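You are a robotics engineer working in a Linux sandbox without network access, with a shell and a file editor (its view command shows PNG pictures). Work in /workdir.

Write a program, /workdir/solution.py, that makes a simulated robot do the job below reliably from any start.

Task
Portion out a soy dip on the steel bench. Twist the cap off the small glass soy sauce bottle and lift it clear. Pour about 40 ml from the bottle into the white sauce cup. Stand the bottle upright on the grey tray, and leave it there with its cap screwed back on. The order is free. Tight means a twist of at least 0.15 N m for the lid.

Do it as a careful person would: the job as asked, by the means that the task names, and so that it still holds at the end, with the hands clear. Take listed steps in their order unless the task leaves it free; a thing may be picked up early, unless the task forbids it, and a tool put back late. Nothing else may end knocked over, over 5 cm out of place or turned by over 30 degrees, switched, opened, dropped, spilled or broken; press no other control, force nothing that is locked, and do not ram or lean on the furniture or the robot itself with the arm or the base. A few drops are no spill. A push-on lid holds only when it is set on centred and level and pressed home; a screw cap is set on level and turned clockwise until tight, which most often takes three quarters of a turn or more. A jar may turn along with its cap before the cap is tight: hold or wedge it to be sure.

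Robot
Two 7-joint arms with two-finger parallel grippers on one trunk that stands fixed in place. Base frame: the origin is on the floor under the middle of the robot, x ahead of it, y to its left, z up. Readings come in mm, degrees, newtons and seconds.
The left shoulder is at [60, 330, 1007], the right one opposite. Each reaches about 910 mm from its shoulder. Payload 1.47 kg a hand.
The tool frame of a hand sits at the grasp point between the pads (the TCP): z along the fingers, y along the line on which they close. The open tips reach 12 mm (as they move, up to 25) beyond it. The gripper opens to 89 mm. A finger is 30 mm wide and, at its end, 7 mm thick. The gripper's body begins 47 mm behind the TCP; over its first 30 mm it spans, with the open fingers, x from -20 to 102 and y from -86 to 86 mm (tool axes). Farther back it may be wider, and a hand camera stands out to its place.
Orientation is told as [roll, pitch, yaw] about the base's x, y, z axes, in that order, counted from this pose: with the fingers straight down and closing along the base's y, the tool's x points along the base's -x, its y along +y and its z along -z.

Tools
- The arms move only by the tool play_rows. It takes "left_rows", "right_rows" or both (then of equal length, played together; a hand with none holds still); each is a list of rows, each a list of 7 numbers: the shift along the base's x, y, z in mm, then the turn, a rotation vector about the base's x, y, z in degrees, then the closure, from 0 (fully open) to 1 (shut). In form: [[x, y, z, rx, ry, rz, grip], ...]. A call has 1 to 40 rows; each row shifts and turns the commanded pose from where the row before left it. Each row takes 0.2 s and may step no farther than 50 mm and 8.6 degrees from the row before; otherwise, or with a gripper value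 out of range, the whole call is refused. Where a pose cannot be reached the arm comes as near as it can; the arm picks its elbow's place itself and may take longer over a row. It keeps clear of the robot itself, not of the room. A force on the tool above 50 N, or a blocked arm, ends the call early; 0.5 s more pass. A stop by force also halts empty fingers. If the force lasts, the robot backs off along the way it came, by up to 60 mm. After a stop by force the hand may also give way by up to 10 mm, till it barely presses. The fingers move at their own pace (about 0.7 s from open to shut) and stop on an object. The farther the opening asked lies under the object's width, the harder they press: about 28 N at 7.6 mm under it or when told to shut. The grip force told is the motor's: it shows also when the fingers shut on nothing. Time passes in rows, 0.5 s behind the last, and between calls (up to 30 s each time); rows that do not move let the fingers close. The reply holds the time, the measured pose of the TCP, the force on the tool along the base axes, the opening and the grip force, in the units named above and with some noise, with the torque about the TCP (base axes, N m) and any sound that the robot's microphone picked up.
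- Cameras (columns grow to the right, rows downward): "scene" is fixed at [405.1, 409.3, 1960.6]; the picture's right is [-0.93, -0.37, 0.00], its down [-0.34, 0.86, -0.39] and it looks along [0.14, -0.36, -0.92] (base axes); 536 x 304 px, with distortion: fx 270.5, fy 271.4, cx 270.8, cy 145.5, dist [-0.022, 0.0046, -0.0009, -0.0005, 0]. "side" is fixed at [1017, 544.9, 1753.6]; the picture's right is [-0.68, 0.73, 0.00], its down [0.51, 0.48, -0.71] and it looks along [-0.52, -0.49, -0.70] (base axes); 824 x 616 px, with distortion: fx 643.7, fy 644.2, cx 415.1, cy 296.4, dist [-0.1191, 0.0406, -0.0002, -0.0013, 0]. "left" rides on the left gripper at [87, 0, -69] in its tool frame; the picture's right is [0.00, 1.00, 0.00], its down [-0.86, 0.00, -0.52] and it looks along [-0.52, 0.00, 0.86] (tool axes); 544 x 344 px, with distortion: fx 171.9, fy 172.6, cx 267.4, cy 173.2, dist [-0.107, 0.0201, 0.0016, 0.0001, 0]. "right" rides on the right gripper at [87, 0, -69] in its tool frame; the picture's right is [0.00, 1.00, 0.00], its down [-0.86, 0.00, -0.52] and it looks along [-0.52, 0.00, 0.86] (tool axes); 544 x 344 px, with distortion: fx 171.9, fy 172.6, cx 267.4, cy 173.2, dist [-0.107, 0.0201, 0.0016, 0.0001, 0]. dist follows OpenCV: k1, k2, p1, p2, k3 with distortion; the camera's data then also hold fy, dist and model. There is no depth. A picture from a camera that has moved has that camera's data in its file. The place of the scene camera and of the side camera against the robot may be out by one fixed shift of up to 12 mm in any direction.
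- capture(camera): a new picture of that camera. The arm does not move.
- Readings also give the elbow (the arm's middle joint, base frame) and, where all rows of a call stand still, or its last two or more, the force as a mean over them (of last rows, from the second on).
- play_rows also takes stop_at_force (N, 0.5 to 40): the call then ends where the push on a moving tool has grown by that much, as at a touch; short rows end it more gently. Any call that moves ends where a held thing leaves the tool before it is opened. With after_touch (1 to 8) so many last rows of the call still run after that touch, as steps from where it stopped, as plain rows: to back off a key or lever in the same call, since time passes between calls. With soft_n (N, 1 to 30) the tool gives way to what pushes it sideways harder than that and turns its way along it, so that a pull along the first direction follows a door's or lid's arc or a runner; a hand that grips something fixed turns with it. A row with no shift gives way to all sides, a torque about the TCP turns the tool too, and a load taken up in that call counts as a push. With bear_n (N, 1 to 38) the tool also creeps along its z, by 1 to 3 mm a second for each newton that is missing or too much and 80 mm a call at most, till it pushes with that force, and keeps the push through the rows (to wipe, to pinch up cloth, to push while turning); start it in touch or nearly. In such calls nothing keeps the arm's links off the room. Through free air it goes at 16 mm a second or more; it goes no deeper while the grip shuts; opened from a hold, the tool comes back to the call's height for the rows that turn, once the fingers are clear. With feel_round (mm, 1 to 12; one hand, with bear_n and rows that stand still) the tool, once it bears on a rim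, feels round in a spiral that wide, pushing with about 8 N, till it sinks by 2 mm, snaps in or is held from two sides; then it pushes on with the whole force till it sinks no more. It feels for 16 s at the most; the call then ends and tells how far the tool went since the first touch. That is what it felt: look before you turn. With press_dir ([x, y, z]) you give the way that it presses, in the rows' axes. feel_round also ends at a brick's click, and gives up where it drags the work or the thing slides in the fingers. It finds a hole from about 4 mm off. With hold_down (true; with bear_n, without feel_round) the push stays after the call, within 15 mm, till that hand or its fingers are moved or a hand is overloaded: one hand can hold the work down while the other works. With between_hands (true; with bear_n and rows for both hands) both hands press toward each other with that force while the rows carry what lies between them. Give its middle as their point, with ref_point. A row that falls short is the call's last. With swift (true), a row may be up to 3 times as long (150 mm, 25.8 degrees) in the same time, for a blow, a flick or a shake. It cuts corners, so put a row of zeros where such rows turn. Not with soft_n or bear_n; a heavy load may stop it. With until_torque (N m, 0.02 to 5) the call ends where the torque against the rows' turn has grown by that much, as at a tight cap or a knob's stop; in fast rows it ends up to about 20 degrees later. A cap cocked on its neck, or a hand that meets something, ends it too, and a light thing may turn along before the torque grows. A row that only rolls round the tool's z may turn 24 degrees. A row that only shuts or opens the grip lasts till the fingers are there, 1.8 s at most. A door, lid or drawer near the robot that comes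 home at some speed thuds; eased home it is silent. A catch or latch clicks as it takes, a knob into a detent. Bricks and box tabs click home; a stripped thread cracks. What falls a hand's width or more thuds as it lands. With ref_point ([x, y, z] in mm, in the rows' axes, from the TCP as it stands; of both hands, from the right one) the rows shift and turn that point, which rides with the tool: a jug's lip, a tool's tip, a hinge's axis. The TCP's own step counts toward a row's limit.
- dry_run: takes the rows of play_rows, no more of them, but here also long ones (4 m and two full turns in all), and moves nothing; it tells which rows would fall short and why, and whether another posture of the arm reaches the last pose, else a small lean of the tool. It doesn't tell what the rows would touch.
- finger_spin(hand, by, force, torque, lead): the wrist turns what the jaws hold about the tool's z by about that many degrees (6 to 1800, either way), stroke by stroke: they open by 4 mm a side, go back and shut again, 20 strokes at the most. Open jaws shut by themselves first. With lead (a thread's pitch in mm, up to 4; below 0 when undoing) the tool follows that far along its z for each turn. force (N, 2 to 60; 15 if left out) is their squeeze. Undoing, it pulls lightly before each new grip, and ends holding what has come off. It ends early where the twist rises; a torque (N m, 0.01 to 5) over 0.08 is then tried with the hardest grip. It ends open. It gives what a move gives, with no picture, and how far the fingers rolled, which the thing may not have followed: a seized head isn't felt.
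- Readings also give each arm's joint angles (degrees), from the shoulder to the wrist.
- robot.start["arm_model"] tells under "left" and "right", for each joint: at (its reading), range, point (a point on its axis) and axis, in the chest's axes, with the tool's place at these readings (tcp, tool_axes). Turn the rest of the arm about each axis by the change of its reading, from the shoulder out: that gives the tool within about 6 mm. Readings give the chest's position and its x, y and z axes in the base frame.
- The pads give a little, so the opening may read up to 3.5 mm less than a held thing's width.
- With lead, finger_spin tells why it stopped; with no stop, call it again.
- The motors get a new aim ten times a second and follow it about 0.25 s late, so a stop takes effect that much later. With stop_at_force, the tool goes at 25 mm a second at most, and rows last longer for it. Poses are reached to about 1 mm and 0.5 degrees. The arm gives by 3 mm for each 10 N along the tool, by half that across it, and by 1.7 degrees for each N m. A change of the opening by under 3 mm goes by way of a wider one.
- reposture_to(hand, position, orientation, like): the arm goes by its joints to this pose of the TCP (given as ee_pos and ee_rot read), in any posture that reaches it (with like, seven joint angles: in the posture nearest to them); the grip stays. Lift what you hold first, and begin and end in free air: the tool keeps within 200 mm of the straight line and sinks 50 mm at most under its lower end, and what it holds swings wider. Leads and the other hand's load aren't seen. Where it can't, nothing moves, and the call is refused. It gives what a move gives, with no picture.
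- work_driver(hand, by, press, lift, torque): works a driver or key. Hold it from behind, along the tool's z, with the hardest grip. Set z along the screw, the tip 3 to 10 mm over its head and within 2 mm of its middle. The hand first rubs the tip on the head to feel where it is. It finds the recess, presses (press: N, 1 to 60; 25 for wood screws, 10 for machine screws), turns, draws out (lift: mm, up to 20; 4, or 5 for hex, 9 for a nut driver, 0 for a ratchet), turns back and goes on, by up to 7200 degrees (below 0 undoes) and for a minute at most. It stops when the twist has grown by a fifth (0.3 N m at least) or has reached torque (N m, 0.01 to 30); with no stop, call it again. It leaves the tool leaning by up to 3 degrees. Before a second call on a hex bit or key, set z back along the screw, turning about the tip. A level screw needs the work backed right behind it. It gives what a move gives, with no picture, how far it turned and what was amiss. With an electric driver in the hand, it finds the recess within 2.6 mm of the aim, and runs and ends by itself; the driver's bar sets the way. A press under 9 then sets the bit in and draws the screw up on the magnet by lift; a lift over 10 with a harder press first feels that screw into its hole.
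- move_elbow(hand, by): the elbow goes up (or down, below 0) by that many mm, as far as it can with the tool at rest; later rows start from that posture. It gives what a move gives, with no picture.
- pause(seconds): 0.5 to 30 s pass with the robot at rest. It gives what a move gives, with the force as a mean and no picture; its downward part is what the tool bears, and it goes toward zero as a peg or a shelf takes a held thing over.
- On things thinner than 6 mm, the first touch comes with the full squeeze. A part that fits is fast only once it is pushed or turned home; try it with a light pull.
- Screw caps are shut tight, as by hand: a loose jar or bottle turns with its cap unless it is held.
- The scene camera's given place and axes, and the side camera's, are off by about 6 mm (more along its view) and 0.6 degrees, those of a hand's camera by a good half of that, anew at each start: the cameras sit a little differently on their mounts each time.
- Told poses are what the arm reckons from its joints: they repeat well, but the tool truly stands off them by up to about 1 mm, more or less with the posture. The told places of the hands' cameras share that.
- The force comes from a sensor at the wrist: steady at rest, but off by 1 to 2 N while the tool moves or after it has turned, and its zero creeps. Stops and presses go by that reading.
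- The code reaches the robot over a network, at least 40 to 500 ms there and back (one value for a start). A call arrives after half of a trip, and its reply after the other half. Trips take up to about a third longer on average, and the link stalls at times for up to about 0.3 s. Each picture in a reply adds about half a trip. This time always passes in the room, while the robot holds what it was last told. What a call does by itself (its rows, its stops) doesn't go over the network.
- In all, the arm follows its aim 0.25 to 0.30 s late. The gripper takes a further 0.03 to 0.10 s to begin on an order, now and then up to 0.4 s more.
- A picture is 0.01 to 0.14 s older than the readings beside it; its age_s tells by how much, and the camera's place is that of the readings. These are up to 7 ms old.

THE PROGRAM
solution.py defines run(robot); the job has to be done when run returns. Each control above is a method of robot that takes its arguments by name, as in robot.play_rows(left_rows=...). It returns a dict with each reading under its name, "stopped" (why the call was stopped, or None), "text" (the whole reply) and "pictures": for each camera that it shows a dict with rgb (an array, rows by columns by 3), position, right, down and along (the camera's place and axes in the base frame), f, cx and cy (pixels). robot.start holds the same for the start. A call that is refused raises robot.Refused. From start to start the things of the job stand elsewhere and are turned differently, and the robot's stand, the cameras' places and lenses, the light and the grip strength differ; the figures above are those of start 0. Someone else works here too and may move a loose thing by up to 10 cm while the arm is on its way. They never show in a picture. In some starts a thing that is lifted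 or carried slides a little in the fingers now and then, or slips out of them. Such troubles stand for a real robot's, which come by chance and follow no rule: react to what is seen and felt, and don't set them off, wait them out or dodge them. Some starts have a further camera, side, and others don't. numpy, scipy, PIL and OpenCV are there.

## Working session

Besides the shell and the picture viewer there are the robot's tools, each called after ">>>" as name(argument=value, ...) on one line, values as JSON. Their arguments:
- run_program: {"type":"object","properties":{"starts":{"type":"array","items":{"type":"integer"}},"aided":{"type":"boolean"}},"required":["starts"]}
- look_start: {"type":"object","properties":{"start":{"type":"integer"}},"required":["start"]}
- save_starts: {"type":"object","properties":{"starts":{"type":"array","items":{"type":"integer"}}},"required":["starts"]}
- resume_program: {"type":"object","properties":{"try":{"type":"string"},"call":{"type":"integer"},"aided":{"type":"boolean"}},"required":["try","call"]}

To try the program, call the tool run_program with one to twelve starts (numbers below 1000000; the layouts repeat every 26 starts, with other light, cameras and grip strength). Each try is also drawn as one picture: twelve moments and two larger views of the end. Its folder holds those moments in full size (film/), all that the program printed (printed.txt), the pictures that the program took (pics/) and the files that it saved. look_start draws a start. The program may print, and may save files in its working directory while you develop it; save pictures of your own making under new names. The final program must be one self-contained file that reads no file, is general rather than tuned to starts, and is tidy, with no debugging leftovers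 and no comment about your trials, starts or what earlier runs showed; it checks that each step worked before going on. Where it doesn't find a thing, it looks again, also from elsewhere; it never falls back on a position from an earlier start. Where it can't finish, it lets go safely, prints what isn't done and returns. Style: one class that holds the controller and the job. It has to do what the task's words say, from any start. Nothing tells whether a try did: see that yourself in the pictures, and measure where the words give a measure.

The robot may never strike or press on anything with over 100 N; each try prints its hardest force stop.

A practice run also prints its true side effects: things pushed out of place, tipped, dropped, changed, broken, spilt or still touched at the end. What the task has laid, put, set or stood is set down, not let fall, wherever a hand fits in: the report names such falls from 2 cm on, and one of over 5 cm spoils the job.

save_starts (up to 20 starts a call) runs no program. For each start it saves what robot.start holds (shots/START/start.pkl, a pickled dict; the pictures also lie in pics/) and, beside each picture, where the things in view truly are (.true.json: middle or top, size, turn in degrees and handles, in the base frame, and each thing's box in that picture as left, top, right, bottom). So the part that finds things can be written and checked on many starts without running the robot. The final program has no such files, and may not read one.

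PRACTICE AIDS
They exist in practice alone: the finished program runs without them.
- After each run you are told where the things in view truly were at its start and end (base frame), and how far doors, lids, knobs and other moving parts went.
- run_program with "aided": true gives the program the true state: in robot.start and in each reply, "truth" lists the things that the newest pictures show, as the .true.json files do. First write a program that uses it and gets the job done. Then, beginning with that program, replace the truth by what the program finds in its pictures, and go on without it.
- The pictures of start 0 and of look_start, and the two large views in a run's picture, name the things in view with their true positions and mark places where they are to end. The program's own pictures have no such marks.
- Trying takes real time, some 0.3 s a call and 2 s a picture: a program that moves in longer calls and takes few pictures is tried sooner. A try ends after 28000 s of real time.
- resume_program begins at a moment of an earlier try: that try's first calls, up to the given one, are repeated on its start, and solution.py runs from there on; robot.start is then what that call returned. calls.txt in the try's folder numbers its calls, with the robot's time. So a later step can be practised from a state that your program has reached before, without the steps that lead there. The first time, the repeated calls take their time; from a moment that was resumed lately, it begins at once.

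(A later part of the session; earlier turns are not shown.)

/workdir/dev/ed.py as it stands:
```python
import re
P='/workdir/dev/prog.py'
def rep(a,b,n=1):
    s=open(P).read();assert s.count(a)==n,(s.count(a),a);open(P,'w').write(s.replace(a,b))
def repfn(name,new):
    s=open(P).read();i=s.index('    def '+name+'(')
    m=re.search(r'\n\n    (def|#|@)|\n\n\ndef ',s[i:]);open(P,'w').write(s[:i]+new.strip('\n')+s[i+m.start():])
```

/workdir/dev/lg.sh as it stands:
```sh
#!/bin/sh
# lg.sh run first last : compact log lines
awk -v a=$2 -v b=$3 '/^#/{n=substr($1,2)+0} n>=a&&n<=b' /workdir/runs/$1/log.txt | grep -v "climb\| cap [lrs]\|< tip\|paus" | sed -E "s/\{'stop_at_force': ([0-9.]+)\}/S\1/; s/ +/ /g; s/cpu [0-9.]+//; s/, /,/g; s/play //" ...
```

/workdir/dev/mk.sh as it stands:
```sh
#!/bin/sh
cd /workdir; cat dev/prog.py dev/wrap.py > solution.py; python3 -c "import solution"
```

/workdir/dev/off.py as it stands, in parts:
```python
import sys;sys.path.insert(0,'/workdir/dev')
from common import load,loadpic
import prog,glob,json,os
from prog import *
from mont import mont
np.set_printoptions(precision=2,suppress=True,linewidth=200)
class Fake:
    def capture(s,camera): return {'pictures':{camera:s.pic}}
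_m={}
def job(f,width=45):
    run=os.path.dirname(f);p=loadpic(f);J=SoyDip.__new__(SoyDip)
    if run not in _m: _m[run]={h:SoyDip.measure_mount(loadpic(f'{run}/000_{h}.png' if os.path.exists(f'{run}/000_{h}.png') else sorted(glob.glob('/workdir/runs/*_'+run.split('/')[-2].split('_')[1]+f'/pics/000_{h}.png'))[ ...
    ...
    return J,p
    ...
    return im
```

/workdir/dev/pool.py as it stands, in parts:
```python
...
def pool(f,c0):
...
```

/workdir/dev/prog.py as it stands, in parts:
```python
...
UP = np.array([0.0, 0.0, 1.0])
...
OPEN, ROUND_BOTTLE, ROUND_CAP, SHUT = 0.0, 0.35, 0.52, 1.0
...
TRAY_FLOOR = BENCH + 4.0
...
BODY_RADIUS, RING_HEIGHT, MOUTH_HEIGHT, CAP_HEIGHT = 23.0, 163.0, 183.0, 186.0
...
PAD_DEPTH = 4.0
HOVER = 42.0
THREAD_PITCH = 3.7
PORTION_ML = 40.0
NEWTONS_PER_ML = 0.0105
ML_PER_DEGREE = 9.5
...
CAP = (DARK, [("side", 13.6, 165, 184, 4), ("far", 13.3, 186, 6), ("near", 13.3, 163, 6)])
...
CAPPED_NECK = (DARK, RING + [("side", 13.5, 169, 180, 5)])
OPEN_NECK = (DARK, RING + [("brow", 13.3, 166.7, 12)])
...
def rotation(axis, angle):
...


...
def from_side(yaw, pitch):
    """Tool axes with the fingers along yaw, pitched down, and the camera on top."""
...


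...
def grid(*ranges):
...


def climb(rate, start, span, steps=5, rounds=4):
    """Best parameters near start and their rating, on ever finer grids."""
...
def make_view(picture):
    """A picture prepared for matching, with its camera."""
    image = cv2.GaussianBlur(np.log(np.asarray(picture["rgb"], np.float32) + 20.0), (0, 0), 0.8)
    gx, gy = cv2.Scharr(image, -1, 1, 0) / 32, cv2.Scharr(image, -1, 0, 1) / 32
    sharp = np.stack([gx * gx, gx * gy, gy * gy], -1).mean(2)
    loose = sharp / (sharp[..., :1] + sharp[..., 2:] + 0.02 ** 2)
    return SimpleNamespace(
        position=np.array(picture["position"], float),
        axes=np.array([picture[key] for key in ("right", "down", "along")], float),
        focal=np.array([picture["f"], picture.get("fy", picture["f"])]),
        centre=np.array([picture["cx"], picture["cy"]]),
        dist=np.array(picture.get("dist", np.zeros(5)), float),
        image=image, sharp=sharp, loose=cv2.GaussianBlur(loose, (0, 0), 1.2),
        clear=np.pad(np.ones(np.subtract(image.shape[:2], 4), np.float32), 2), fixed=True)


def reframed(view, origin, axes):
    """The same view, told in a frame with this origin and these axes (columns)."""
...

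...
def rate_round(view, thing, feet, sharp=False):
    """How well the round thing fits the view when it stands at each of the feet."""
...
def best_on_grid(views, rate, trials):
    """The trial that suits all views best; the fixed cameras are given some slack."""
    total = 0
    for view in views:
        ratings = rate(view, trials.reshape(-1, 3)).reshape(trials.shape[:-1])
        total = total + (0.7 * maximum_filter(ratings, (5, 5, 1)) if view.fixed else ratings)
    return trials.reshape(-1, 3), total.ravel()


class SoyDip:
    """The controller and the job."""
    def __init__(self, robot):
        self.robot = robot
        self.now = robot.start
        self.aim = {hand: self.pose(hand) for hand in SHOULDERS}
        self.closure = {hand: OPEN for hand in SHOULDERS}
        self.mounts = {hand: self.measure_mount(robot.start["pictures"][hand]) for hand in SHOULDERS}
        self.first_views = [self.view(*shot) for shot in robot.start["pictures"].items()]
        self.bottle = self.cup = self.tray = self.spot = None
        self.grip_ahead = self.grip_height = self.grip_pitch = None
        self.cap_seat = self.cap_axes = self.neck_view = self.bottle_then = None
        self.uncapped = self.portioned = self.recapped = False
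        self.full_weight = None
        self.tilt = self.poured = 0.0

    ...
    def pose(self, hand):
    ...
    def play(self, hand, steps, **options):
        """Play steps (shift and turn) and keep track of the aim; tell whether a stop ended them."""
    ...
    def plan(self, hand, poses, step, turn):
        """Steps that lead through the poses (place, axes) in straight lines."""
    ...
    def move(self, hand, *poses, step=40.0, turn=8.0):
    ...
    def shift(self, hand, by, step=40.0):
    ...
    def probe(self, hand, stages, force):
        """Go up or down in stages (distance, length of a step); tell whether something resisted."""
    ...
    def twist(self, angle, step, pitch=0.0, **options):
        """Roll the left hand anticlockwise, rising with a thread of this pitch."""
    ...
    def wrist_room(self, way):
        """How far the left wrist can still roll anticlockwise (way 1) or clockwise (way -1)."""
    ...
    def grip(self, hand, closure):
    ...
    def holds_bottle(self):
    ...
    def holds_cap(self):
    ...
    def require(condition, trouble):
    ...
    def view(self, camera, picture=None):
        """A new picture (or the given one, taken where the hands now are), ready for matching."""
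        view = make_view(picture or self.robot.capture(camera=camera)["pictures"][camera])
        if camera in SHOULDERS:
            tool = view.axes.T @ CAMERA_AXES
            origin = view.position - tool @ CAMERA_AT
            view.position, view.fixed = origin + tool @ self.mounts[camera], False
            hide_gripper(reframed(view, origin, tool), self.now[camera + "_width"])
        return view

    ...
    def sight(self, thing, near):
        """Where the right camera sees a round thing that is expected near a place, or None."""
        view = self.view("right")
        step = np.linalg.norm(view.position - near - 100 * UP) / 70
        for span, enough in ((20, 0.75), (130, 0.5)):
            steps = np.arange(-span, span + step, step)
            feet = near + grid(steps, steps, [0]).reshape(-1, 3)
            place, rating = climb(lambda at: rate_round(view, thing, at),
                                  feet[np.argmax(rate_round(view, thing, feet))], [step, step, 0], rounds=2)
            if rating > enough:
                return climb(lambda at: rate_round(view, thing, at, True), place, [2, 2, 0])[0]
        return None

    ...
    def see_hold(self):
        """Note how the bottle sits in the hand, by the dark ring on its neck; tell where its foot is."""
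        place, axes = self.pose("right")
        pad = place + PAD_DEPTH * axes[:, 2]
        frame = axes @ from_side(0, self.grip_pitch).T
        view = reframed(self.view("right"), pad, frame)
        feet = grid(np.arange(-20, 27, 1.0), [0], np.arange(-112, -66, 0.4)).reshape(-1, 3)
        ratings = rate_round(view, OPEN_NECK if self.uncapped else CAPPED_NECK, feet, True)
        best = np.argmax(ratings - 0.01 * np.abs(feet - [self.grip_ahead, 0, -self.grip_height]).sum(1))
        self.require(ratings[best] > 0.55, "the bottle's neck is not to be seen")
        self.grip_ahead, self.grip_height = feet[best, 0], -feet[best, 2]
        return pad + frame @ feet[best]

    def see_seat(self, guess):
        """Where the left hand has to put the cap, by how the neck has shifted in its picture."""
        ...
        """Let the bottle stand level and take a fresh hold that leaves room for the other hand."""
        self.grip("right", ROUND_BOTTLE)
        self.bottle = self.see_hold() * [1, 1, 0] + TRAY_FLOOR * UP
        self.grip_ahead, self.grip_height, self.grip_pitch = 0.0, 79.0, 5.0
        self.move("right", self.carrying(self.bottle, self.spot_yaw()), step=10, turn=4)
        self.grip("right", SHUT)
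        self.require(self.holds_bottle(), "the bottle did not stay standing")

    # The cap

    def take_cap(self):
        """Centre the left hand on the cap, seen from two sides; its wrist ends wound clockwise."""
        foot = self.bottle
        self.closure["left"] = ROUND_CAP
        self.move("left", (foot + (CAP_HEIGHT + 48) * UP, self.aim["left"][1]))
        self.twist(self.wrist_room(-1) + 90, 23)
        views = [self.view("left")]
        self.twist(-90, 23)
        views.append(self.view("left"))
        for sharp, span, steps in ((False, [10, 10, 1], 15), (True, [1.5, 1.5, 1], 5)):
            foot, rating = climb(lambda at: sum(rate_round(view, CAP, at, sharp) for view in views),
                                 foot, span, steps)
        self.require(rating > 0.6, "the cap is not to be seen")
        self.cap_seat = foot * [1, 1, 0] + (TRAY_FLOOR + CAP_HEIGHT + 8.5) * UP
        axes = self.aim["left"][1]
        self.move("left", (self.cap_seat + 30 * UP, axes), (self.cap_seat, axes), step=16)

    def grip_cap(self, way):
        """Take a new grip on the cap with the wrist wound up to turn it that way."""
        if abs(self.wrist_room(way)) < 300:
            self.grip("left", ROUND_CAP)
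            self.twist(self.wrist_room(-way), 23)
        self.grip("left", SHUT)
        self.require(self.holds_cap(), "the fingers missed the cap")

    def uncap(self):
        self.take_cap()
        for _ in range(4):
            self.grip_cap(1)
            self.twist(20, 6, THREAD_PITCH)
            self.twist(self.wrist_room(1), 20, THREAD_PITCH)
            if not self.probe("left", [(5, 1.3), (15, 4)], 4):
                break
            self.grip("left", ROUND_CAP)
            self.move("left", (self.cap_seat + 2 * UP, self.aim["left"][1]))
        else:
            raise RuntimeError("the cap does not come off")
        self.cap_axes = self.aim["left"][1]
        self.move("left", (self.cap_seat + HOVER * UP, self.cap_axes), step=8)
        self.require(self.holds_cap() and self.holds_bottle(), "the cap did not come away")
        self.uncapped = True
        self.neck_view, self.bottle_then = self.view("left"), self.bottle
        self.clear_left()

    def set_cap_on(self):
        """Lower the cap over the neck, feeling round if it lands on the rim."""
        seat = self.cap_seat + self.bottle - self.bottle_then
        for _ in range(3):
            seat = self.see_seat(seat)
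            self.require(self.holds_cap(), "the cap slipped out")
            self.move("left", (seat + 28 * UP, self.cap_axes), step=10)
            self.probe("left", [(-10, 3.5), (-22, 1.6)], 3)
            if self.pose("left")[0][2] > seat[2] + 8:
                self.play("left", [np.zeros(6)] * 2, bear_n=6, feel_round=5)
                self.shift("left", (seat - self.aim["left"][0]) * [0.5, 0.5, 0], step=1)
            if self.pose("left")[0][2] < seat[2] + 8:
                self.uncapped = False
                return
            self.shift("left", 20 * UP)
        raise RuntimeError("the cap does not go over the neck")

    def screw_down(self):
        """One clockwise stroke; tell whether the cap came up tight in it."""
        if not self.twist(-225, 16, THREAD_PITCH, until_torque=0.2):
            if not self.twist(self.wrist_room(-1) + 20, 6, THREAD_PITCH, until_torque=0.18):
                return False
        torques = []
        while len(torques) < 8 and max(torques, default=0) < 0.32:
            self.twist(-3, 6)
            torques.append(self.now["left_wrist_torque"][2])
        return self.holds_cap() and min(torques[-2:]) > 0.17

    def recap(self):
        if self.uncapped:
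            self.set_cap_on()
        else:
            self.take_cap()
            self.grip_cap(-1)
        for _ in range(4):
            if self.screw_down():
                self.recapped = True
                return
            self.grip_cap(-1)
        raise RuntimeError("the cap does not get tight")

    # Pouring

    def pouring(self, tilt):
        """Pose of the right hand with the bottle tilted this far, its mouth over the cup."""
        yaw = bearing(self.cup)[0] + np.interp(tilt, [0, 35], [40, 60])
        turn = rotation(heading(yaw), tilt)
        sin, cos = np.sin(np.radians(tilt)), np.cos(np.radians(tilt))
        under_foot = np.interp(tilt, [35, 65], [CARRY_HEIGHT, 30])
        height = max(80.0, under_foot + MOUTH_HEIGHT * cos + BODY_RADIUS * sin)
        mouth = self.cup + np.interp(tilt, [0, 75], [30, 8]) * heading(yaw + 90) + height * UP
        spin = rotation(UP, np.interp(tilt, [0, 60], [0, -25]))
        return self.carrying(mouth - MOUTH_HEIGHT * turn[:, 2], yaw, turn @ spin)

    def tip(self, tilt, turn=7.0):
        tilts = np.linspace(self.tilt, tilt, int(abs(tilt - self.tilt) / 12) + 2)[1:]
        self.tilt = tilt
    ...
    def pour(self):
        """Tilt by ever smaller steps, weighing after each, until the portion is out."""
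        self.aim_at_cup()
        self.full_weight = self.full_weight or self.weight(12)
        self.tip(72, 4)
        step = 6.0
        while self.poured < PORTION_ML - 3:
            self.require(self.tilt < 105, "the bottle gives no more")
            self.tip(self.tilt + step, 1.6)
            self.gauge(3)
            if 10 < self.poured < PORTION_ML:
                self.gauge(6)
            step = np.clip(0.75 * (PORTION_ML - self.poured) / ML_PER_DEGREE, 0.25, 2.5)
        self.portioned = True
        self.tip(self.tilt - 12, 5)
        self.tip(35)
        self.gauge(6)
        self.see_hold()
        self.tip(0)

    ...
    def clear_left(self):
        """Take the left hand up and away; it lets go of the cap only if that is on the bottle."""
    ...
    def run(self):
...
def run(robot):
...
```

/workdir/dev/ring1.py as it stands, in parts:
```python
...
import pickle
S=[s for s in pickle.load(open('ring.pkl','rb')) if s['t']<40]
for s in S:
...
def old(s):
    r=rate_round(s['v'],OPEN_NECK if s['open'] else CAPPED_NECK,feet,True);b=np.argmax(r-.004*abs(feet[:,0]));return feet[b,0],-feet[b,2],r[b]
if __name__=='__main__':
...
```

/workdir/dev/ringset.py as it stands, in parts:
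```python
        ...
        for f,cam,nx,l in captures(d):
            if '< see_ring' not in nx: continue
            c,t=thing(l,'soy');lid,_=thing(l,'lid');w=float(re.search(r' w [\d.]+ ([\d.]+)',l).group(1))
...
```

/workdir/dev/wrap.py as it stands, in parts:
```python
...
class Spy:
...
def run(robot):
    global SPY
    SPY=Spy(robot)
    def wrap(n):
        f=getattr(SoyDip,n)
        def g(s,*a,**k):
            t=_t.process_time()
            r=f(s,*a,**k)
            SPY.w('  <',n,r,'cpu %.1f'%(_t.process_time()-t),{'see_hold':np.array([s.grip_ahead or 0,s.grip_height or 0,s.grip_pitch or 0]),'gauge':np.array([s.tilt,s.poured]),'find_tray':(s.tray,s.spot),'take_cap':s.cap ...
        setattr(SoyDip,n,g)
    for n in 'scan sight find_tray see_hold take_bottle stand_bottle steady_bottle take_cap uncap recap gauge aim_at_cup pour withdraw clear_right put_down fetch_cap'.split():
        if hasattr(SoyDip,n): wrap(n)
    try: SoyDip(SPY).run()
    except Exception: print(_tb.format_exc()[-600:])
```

```bash
cd /workdir
cat runs/01[067]_*/log.txt | grep -o "\['.*" | sed -E 's/[0-9.]+/N/g' | sort | uniq -c | sort -rn | cut -c1-330; dev/lg.sh 017_start10 1 200 | grep "^#[0-9]* [0-9.]* l" | sed -n '9,16p' | cut -c1-160; cd dev; sed -i "s/'< see_ring' not in nx/'< see_' not in nx/" ringset.py; python3 ringset.py /workdir/runs/017_* >/dev/null; sed -i "s/if s\['t'\]<40//; s/-.004\*abs/-.01*abs/" ring1.py; python3 ring1.py
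```

```text
     51 ['STOP N (right hand): FORCE']
     25 ['STOP N (left hand): the torque grew by the amount asked']
     25 ['STOP N (left hand): FORCE']
      2 ['the left tool went since the first touch: [-N, N, N]']
      2 ['the left tool went since the first touch: [-N, -N, -N]', 'STOP N (left hand): it sank and bears again, or is held from two sides']
      1 ['the right wrist leant on something, up to N N', 'hardest press of base, trunk or arm so far: N N', 'stops so far: N', 'STOP N (right hand): the arm was blocked (hand on something outside)']
      1 ['the left tool went since the first touch: [N, -N, -N]', 'STOP N (left hand): it sank and bears again, or is held from two sides']
#36 43.3 l 8 S4 [608.3,295.3,1161.9]  F [0.1,-0.1,-0.3] Tz -0.01 w 27.3 43.9 27.9 soy[608,296,1035]y-35t0  lid[608,295,1148]y-70t0 
#37 44.5 l 3 [608.6,296.1,1180.4]  F [0.4,-0.2,-0.6] Tz 0.01 w 27.3 43.9 28.0 soy[608,296,1035]y-35t0  lid[609,295,1166]y-70t0 
#39 45.4 l 1 [608.5,296.0,1180.5]  F [0.21,-0.25,-0.47] Tz 0.0 w 27.3 43.9 28.2 soy[608,296,1035]y-35t0  lid[608,295,1166]y-70t0 
#40 47.0 l 5 [568.6,415.5,1199.1]  F [-0.3,0.0,-0.3] Tz 0.0 w 27.3 43.9 28.2 soy[608,296,1035]y-35t0  lid[568,415,1185]y-69t0 
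#123 127.6 l 5 [608.2,298.5,1180.8]  F [0.0,-0.5,-0.4] Tz 0.01 w 27.3 43.9 27.5 soy[608,299,1035]y-36t0  lid[608,298,1167]y-69t0 
#124 128.4 l 1 [608.1,298.6,1180.7]  F [0.04,-0.03,-0.31] Tz 0.01 w 27.3 43.9 27.5 soy[608,299,1035]y-36t0  lid[608,298,1167]y-69t0 
#126 129.6 l 2 [608.4,298.3,1166.3]  F [-0.1,0.0,-0.3] Tz 0.01 w 27.3 43.9 28.0 soy[608,299,1035]y-36t0  lid[608,298,1152]y-69t0 
#127 133.6 l 17 S3 [608.8,299.1,1138.5]  F [-0.3,0.0,0.6] Tz 0.02 w 27.3 43.9 28.2 soy[608,299,1036]y-36t0  lid[609,299,1125]y-69t0 ['STOP 17 (left hand): FORCE
10 1 1 -1 0 -0 2 0 2 0 0 1 | h -1.5..1.5 r>1.05
12 -0 1 0 1 2 0 1 1 1 0 1 | h -0.3..1.5 r>1.04
13 2 -2 -1 -2 -1 2 2 1 -2 -1 -1 | h -1.1..2.3 r>1.14
15 -1 -0 -0 -1 2 -5 -3 1 2 1 0 | h -0.8..0.8 r>0.96
17 -4 0 1 -1 1 -1 1 0 -0 2 -1 | h -1.6..2.1 r>0.97
18 -1 -2 -0 1 -1 -2 3 -1 -1 -1 -1 | h -0.8..0.9 r>0.91
19 1 -0 0 3 2 2 4 3 3 4 1 | h -0.2..1.1 r>1.15
21 -1 -0 -1 0 0 3 -2 2 1 3 1 | h -0.9..0.9 r>1.01
22 2 2 2 2 3 1 2 1 3 4 1 | h 0.4..3.9 r>1.00
7 2 -5 1 1 5 -0 2 -1 0 2 3 | h -2.4..2.5 r>0.87
8 -1 1 1 -1 0 -2 1 -2 2 2 2 | h -1.0..2.0 r>1.09
9 -1 0 1 -0 1 1 -6 1 7 7 -1 | h -1.6..1.6 r>1.00
ahead mean 0.6 sd 1.9 max 6.6 n>4 8 | h mean 0.4 sd 0.9
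```

View /workdir/v/m3.png

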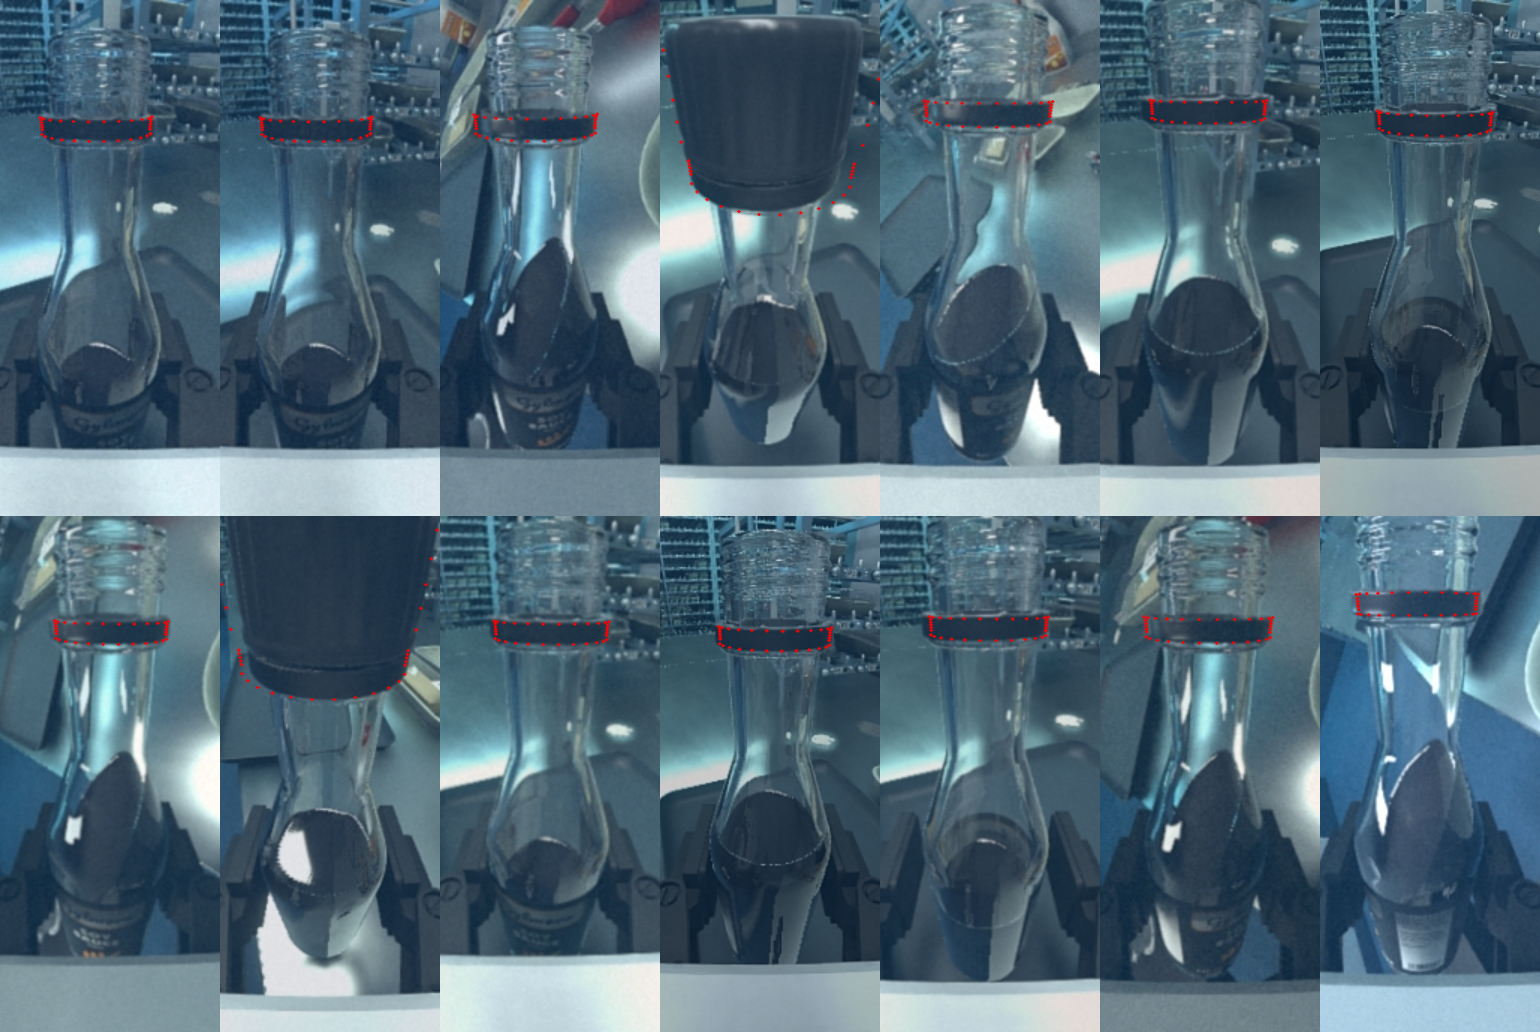

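```bash
cd /workdir && for r in 010_start2 010_start3 016_start23 017_start21 017_start7; do n=$(grep feel_round runs/$r/log.txt | head -1 | cut -d' ' -f1 | tr -d '#'); echo $r; dev/lg.sh $r $((n-2)) $((n+2)) | sed -E 's/w [0-9. ]+ soy/soy/; s/\(left hand\)//; s/the left tool went since the//' | cut -c1-230; done
```

```text
010_start2
#79 129.0 l 2 [610.3,305.7,1167.0]  F [0.1,0.2,0.3] Tz 0.0 soy[611,303,1035]y20t0  lid[611,305,1149]y-14t0 
#80 131.5 l 17 S3 [610.6,305.0,1153.5]  F [0.0,0.5,0.4] Tz 0.0 soy[611,303,1035]y20t0  lid[611,305,1136]y-14t0 ['STOP 8 : FORCE']
#81 137.4 l 2 {'bear_n': 6,'feel_round': 5} [609.8,303.2,1142.0]  F [0.13,0.3,4.49] Tz 0.0 soy[610,303,1036]y20t0  lid[610,303,1125]y-14t0 [' first touch: [-1.0,-1.9,-11.4]','STOP 2 : it sank and bears again,or is held from two si
#82 138.6 l 2 [609.8,304.0,1142.0]  F [-0.3,-1.2,-0.4] Tz -0.01 soy[610,304,1036]y20t0  lid[610,304,1125]y-14t0 
#83 142.4 l 15 {'until_torque': 0.2} [609.9,304.1,1139.4]  F [-0.1,-1.8,2.7] Tz 0.0 soy[610,304,1036]y20t0  lid[610,304,1122]y121t0 
010_start3
#81 146.8 l 2 [610.7,303.3,1167.0]  F [0.0,0.2,-0.2] Tz 0.0 soy[610,302,1035]y147t0  lid[611,303,1150]y114t0 
#82 149.5 l 17 S3 [610.9,303.2,1152.6]  F [0.0,-0.1,-0.2] Tz -0.01 soy[610,302,1035]y147t0  lid[611,303,1136]y114t0 ['STOP 9 : FORCE']
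#83 167.9 l 2 {'bear_n': 6,'feel_round': 5} [610.2,306.0,1141.7]  F [-0.27,-0.69,5.63] Tz -0.01 soy[609,305,1036]y145t1  lid[610,306,1125]y112t1 [' first touch: [-0.5,2.9,0.1]']
#84 169.3 l 2 [610.8,305.3,1141.6]  F [-3.1,-1.2,6.7] Tz -0.02 soy[610,304,1036]y145t1  lid[611,305,1125]y112t1 
#85 173.3 l 15 {'until_torque': 0.2} [611.2,304.7,1139.1]  F [-2.3,-0.6,7.0] Tz 0.03 soy[610,303,1036]y145t1  lid[611,304,1122]y-113t1 
016_start23
#113 130.6 l 2 [609.8,296.2,1166.3]  F [0.8,-0.9,0.4] Tz -0.01 soy[610,295,1036]y-4t0  lid[608,297,1149]y-41t0 
#114 132.8 l 17 S3 [610.4,296.3,1153.6]  F [-0.1,0.7,0.1] Tz 0.0 soy[610,295,1035]y-4t0  lid[609,297,1136]y-41t0 ['STOP 8 : FORCE']
#115 139.0 l 2 {'bear_n': 6,'feel_round': 5} [611.4,293.8,1142.3]  F [-0.54,0.24,4.56] Tz 0.02 soy[610,295,1036]y-4t0  lid[610,294,1125]y-41t0 [' first touch: [0.7,-2.6,-11.3]','STOP 2 : it sank and bears again,or is held from two
#116 140.0 l 2 [610.7,294.8,1142.2]  F [0.2,-1.2,0.0] Tz 0.0 soy[609,295,1035]y-4t0  lid[609,295,1125]y-41t0 
#117 143.7 l 15 {'until_torque': 0.2} [610.9,295.5,1139.9]  F [-3.0,-0.3,2.4] Tz 0.02 soy[611,294,1036]y-4t0  lid[611,294,1122]y94t0 
017_start21
#136 175.1 l 2 [607.9,289.1,1165.6]  F [0.0,0.3,0.1] Tz 0.02 soy[608,287,1036]y144t0  lid[608,289,1149]y111t0 
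#137 177.5 l 17 S3 [608.4,289.1,1152.8]  F [-0.3,-0.1,0.3] Tz 0.0 soy[608,287,1036]y144t0  lid[608,289,1136]y110t0 ['STOP 8 : FORCE']
#138 183.9 l 2 {'bear_n': 6,'feel_round': 5} [607.8,286.1,1141.3]  F [-0.05,0.43,4.62] Tz 0.01 soy[608,286,1036]y144t0  lid[608,286,1125]y110t1 [' first touch: [-0.5,-3.0,-11.4]','STOP 2 : it sank and bears again,or is held from t
#139 185.2 l 2 [607.5,286.9,1141.2]  F [-0.5,-1.3,0.1] Tz 0.01 soy[608,287,1036]y144t0  lid[608,287,1125]y110t0 
#140 189.3 l 15 {'until_torque': 0.2} [607.4,287.0,1139.0]  F [-0.8,-0.8,1.8] Tz 0.0 soy[608,287,1036]y144t0  lid[607,287,1122]y-115t1 
017_start7
#125 187.2 l 2 [606.5,273.1,1167.1]  F [-0.4,0.1,0.2] Tz 0.02 soy[607,274,1035]y136t0  lid[606,273,1150]y102t0 
#126 189.7 l 17 S3 [606.7,273.3,1153.2]  F [-0.1,-0.1,0.6] Tz 0.01 soy[607,274,1035]y136t0  lid[607,273,1136]y102t0 ['STOP 8 : FORCE']
#127 208.5 l 2 {'bear_n': 6,'feel_round': 5} [604.0,278.7,1142.0]  F [0.67,0.11,5.5] Tz 0.01 soy[605,277,1036]y138t1  lid[604,278,1125]y102t1 [' first touch: [-2.8,4.5,0.1]']
#128 210.3 l 4 [604.9,277.6,1141.7]  F [-0.2,-2.7,6.2] Tz -0.02 soy[605,277,1036]y138t0  lid[605,277,1125]y102t0 
#129 214.3 l 15 {'until_torque': 0.2} [604.9,278.2,1139.1]  F [-2.0,-2.6,7.9] Tz -0.05 soy[605,276,1036]y138t0  lid[605,277,1122]y-123t1 
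```

```bash
cd /workdir && python3 - <<'E'
import sys,re;sys.path.insert(0,'dev')
from ed import *
rep("NEWTONS_PER_ML = 0.0105","AFTER_FLOW_ML = 1.5\nNEWTONS_PER_ML = 0.0103")
rep('''            view.position, view.fixed = origin + tool @ self.mounts[camera], False
''','''            view.position, view.hand = origin + tool @ self.mounts[camera], (origin, tool)
''')
rep("2), fixed=True)","2), hand=None)")
rep("(0.7 * maximum_filter(ratings, (5, 5, 1)) if view.fixed else ratings)","(ratings if view.hand else 0.7 * maximum_filter(ratings, (5, 5, 1)))")
rep('''        place, axes = self.pose("right")
        pad = place + PAD_DEPTH * axes[:, 2]
        frame = axes @ from_side(0, self.grip_pitch).T
        view = reframed(self.view("right"), pad, frame)
        feet = grid(np.arange(-20, 27, 1.0), [0], np.arange(-112, -66, 0.4)).reshape(-1, 3)
        ratings = rate_round(view, OPEN_NECK if self.uncapped else CAPPED_NECK, feet, True)
''','''        view = self.view("right")
        place, axes = view.hand
        pad, frame = place + PAD_DEPTH * axes[:, 2], axes @ from_side(0, self.grip_pitch).T
        feet = grid(np.arange(-20, 27, 1.5), [-0.8, 0, 0.8], np.arange(-112, -66, 0.4)).reshape(-1, 3)
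        neck = OPEN_NECK if self.uncapped else CAPPED_NECK
        ratings = rate_round(reframed(view, pad, frame), neck, feet, True)
''')
s=open(P).read();i=s.index('    # The cap\n');j=s.index('    # Pouring\n')
open(P,'w').write(s[:i]+'''    # The cap

    def take_cap(self, way):
        """Grip the cap, seen from two sides, with the wrist wound up to turn it that way.

        Tell how much higher it sits than a tight cap.
        """
        self.grip("left", ROUND_CAP)
        place, axes = self.aim["left"]
        above = self.bottle + (CAP_HEIGHT + 52) * UP
        self.move("left", (np.r_[place[:2], max(place[2], above[2])], axes), (above, axes))
        self.twist(self.wrist_room(-way) + way * 90, 23)
        views = [self.view("left")]
        self.twist(-way * 90, 23)
        views.append(self.view("left"))
        foot = self.bottle + 7 * UP
        for sharp, span, steps in ((False, [10, 10, 10], 15), (True, [1.5, 1.5, 1.5], 5)):
            foot, rating = climb(lambda at: sum(rate_round(view, CAP, at, sharp) for view in views),
                                 foot, span, steps)
        self.require(rating > 0.6, "the cap is not to be seen on the bottle")
        raised = max(foot[2] - TRAY_FLOOR, 0.0)
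        self.cap_seat = np.r_[foot[:2], TRAY_FLOOR + CAP_HEIGHT + 8.5]
        axes = self.aim["left"][1]
        self.move("left", (self.cap_seat + 36 * UP, axes), (self.cap_seat + raised * UP, axes), step=16)
        self.grip("left", SHUT)
        self.require(self.holds_cap(), "the fingers missed the cap")
        return raised

    def lift_cap(self):
        """Unscrew the gripped cap by a stroke and pull lightly; tell whether it came away."""
        self.twist(min(self.wrist_room(1), 20), 6, THREAD_PITCH)
        self.twist(self.wrist_room(1), 20, THREAD_PITCH)
        if self.probe("left", [(5, 1.3), (15, 4)], 4):
            return False
        self.cap_axes = self.aim["left"][1]
        self.move("left", (self.cap_seat + HOVER * UP, self.cap_axes), step=8)
        self.play("left", [np.zeros(6)])
        self.neck_view, self.bottle_then = self.view("left"), self.bottle
        self.uncapped = self.holds_cap()
        return self.uncapped

    def uncap(self):
        for _ in range(4):
            self.take_cap(1)
            if self.lift_cap():
                self.clear_left()
                return
        raise RuntimeError("the cap does not come off")

    def set_cap_on(self):
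        """Lower the cap over the neck; on the rim, press on it and feel round until it sinks."""
        seat = self.cap_seat + self.bottle - self.bottle_then
        for width in (5, 8, 11):
            seat = self.see_seat(seat)
            self.require(self.holds_cap(), "the cap slipped out")
            self.move("left", (seat + 30 * UP, self.cap_axes), step=10)
            self.probe("left", [(-10, 3.5), (-26, 1.6)], 3)
            for feel in ({}, {"feel_round": width}):
                if self.pose("left")[0][2] > seat[2] + 7:
                    self.play("left", [np.zeros(6)] * 8, bear_n=6, **feel)
            if self.pose("left")[0][2] < seat[2] + 10:
                self.uncapped = False
                return
            self.shift("left", 20 * UP)
        raise RuntimeError("the cap does not go over the neck")

    def screw_down(self):
        """One clockwise stroke; tell whether the cap resisted with a lasting twist."""
        if not self.twist(-225, 16, THREAD_PITCH, until_torque=0.2):
            if not self.twist(self.wrist_room(-1) + 20, 6, THREAD_PITCH, until_torque=0.18):
                return False
        torques = []
        while len(torques) < 8 and max(torques, default=0) < 0.33:
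            self.twist(-3, 6)
            torques.append(self.now["left_wrist_torque"][2])
        return self.holds_cap() and min(torques[-2:]) > 0.17

    def recap(self):
        """Screw the cap on; one that rests on the rim or binds early comes off for a new start."""
        for _ in range(5):
            if self.uncapped:
                self.set_cap_on()
                self.screwed = 0.0
            if self.take_cap(-1) < 8:
                tight = self.screw_down()
                self.screwed += self.wrist_room(1)
                self.recapped = tight and self.screwed > 180
                if self.recapped:
                    return
                if not tight:
                    continue
            self.lift_cap()
        raise RuntimeError("the cap does not get tight")

'''+s[j:])
rep("self.tilt = self.poured = 0.0","self.tilt = self.poured = self.screwed = 0.0")
rep('''        step = 6.0
        while self.poured < PORTION_ML - 3:''','''        wanted, step = PORTION_ML - AFTER_FLOW_ML, 6.0
        while self.poured < wanted - 3:''')
rep("if 10 < self.poured < PORTION_ML:","if 10 < self.poured < wanted:")
rep("0.75 * (PORTION_ML - self.poured)","0.75 * (wanted - self.poured)")
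w=open('dev/wrap.py').read()
w=w.replace("    try: SoyDip(SPY).run()","    if 'inject' in globals(): inject(SPY)\n    try: SoyDip(SPY).run()").replace("take_cap uncap","take_cap lift_cap set_cap_on screw_down uncap")
open('dev/wrap.py','w').write(w)
E
cat > dev/inject.py <<'E'


def inject(spy):
    key=tuple(int(v) for v in spy.th['soy sauce bottle']['centre'][:2]) if 'soy sauce bottle' in spy.th else None
    LAY={(558,-10):1,(795,-56):2,(736,25):3,(652,14):4,(807,118):5,(612,-172):6,(786,-91):7,(727,-14):8,(797,-4):9,(571,27):10,(770,-114):11,(677,-83):12,(565,25):13,(775,-42):14,(579,-127):15,(747,-45):16,(577,-74):17,(744,-222):18,(604,-15):19,(546,-194):20,(572,-25):21,(571,33):22,(803,-203):23,(722,56):24}
    def once(name,n,fn,after=False):
        f=getattr(SoyDip,name);c=[0]
        def g(s,*a,**k):
            c[0]+=1
            if c[0]==n and not after:
                spy.w('  INJECT',name);return fn(s,f,*a,**k)
            hit=c[0]==n;r=f(s,*a,**k)
            if hit: spy.w('  INJECT after',name);fn(s)
            return r
        setattr(SoyDip,name,g)
    def raw(s,hand,rows):
        s.now=spy.play_rows(**{hand+'_rows':[[float(x) for x in r] for r in rows]});s.aim[hand]=s.pose(hand)
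    def lift_slip(s,f):
        raw(s,'right',[[0,0,14,0,0,0,g] for g in (1,1,.4,1,1)]+[[0]*6+[1]]*2);s.require(s.holds_bottle(),'the bottle slipped')
    def drop(s,f,*a,**k):
        st=s.plan('right',a,30.,7.);s.play('right',st[:max(1,int(len(st)*FR))])
        raw(s,'right',[list(st[0])+[g] for g in (.4,1,1,1)]);s.require(s.holds_bottle(),'the bottle slipped')
    def cap_slip(h):
        def fn(s,f):
            s.twist(20,6,3.7);s.twist(s.wrist_room(1),20,3.7);s.shift('left',h*UP,step=5)
            raw(s,'left',[[0,0,2,0,0,0,g] for g in (.6,.6,.6)]);s.shift('left',max(33-h,1)*UP);s.grip('left',SHUT);return False
        return fn
    def nudge(what,by):
        def fn(s): setattr(s,what,getattr(s,what)+np.array(by,float))
        return fn
    for t in FAULTS.get(LAY.get(key),[]):
        print('fault',t)
        if t[0]=='lift': once('lift_bottle',t[1],lift_slip)
        if t[0]=='drop': FR=t[2];once('carry',t[1],drop)
        if t[0]=='cap': once('lift_cap',t[2],cap_slip(t[1]))
        if t[0]=='nudge': once(t[1],t[2],nudge(t[3],t[4]),True)
        if t[0]=='captilt':
            once('uncap',1,lambda s,t=t:(setattr(s,'cap_axes',rotation(s.cap_axes[:,1],t[1])@s.cap_axes)),True)
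        if t[0]=='seat': once('see_seat',1,lambda s,f,g,t=t:f(s,g)+np.array(t[1],float))
E
cat > dev/faults.py <<'E'
FAULTS={1:[('lift',1),('cap',16,1)],2:[('lift',2),('seat',[3,3,-3])],3:[('cap',24,1),('nudge','survey',1,'cup',[70,70,0])],4:[('cap',34,1),('nudge','survey',1,'cup',[-70,70,0])],
6:[('nudge','survey',1,'bottle',[70,70,0]),('captilt',5)],8:[('nudge','survey',1,'bottle',[-70,-70,0]),('nudge','survey',1,'cup',[70,-70,0]),('seat',[-4,0,4])],
10:[('drop',2,.3)],12:[('drop',6,.15)],17:[('nudge','survey',1,'tray',[0,-90,0]),('nudge','survey',1,'spot',[0,-90,0]),('nudge','survey',1,'cup',[-70,-70,0]),('captilt',-8)],19:[('cap',20,1),('cap',28,2),('cap',45,3)]}
E
cat dev/prog.py dev/wrap.py dev/inject.py dev/faults.py > solution.py; python3 -c "import solution"
```

```text
(no output)
```

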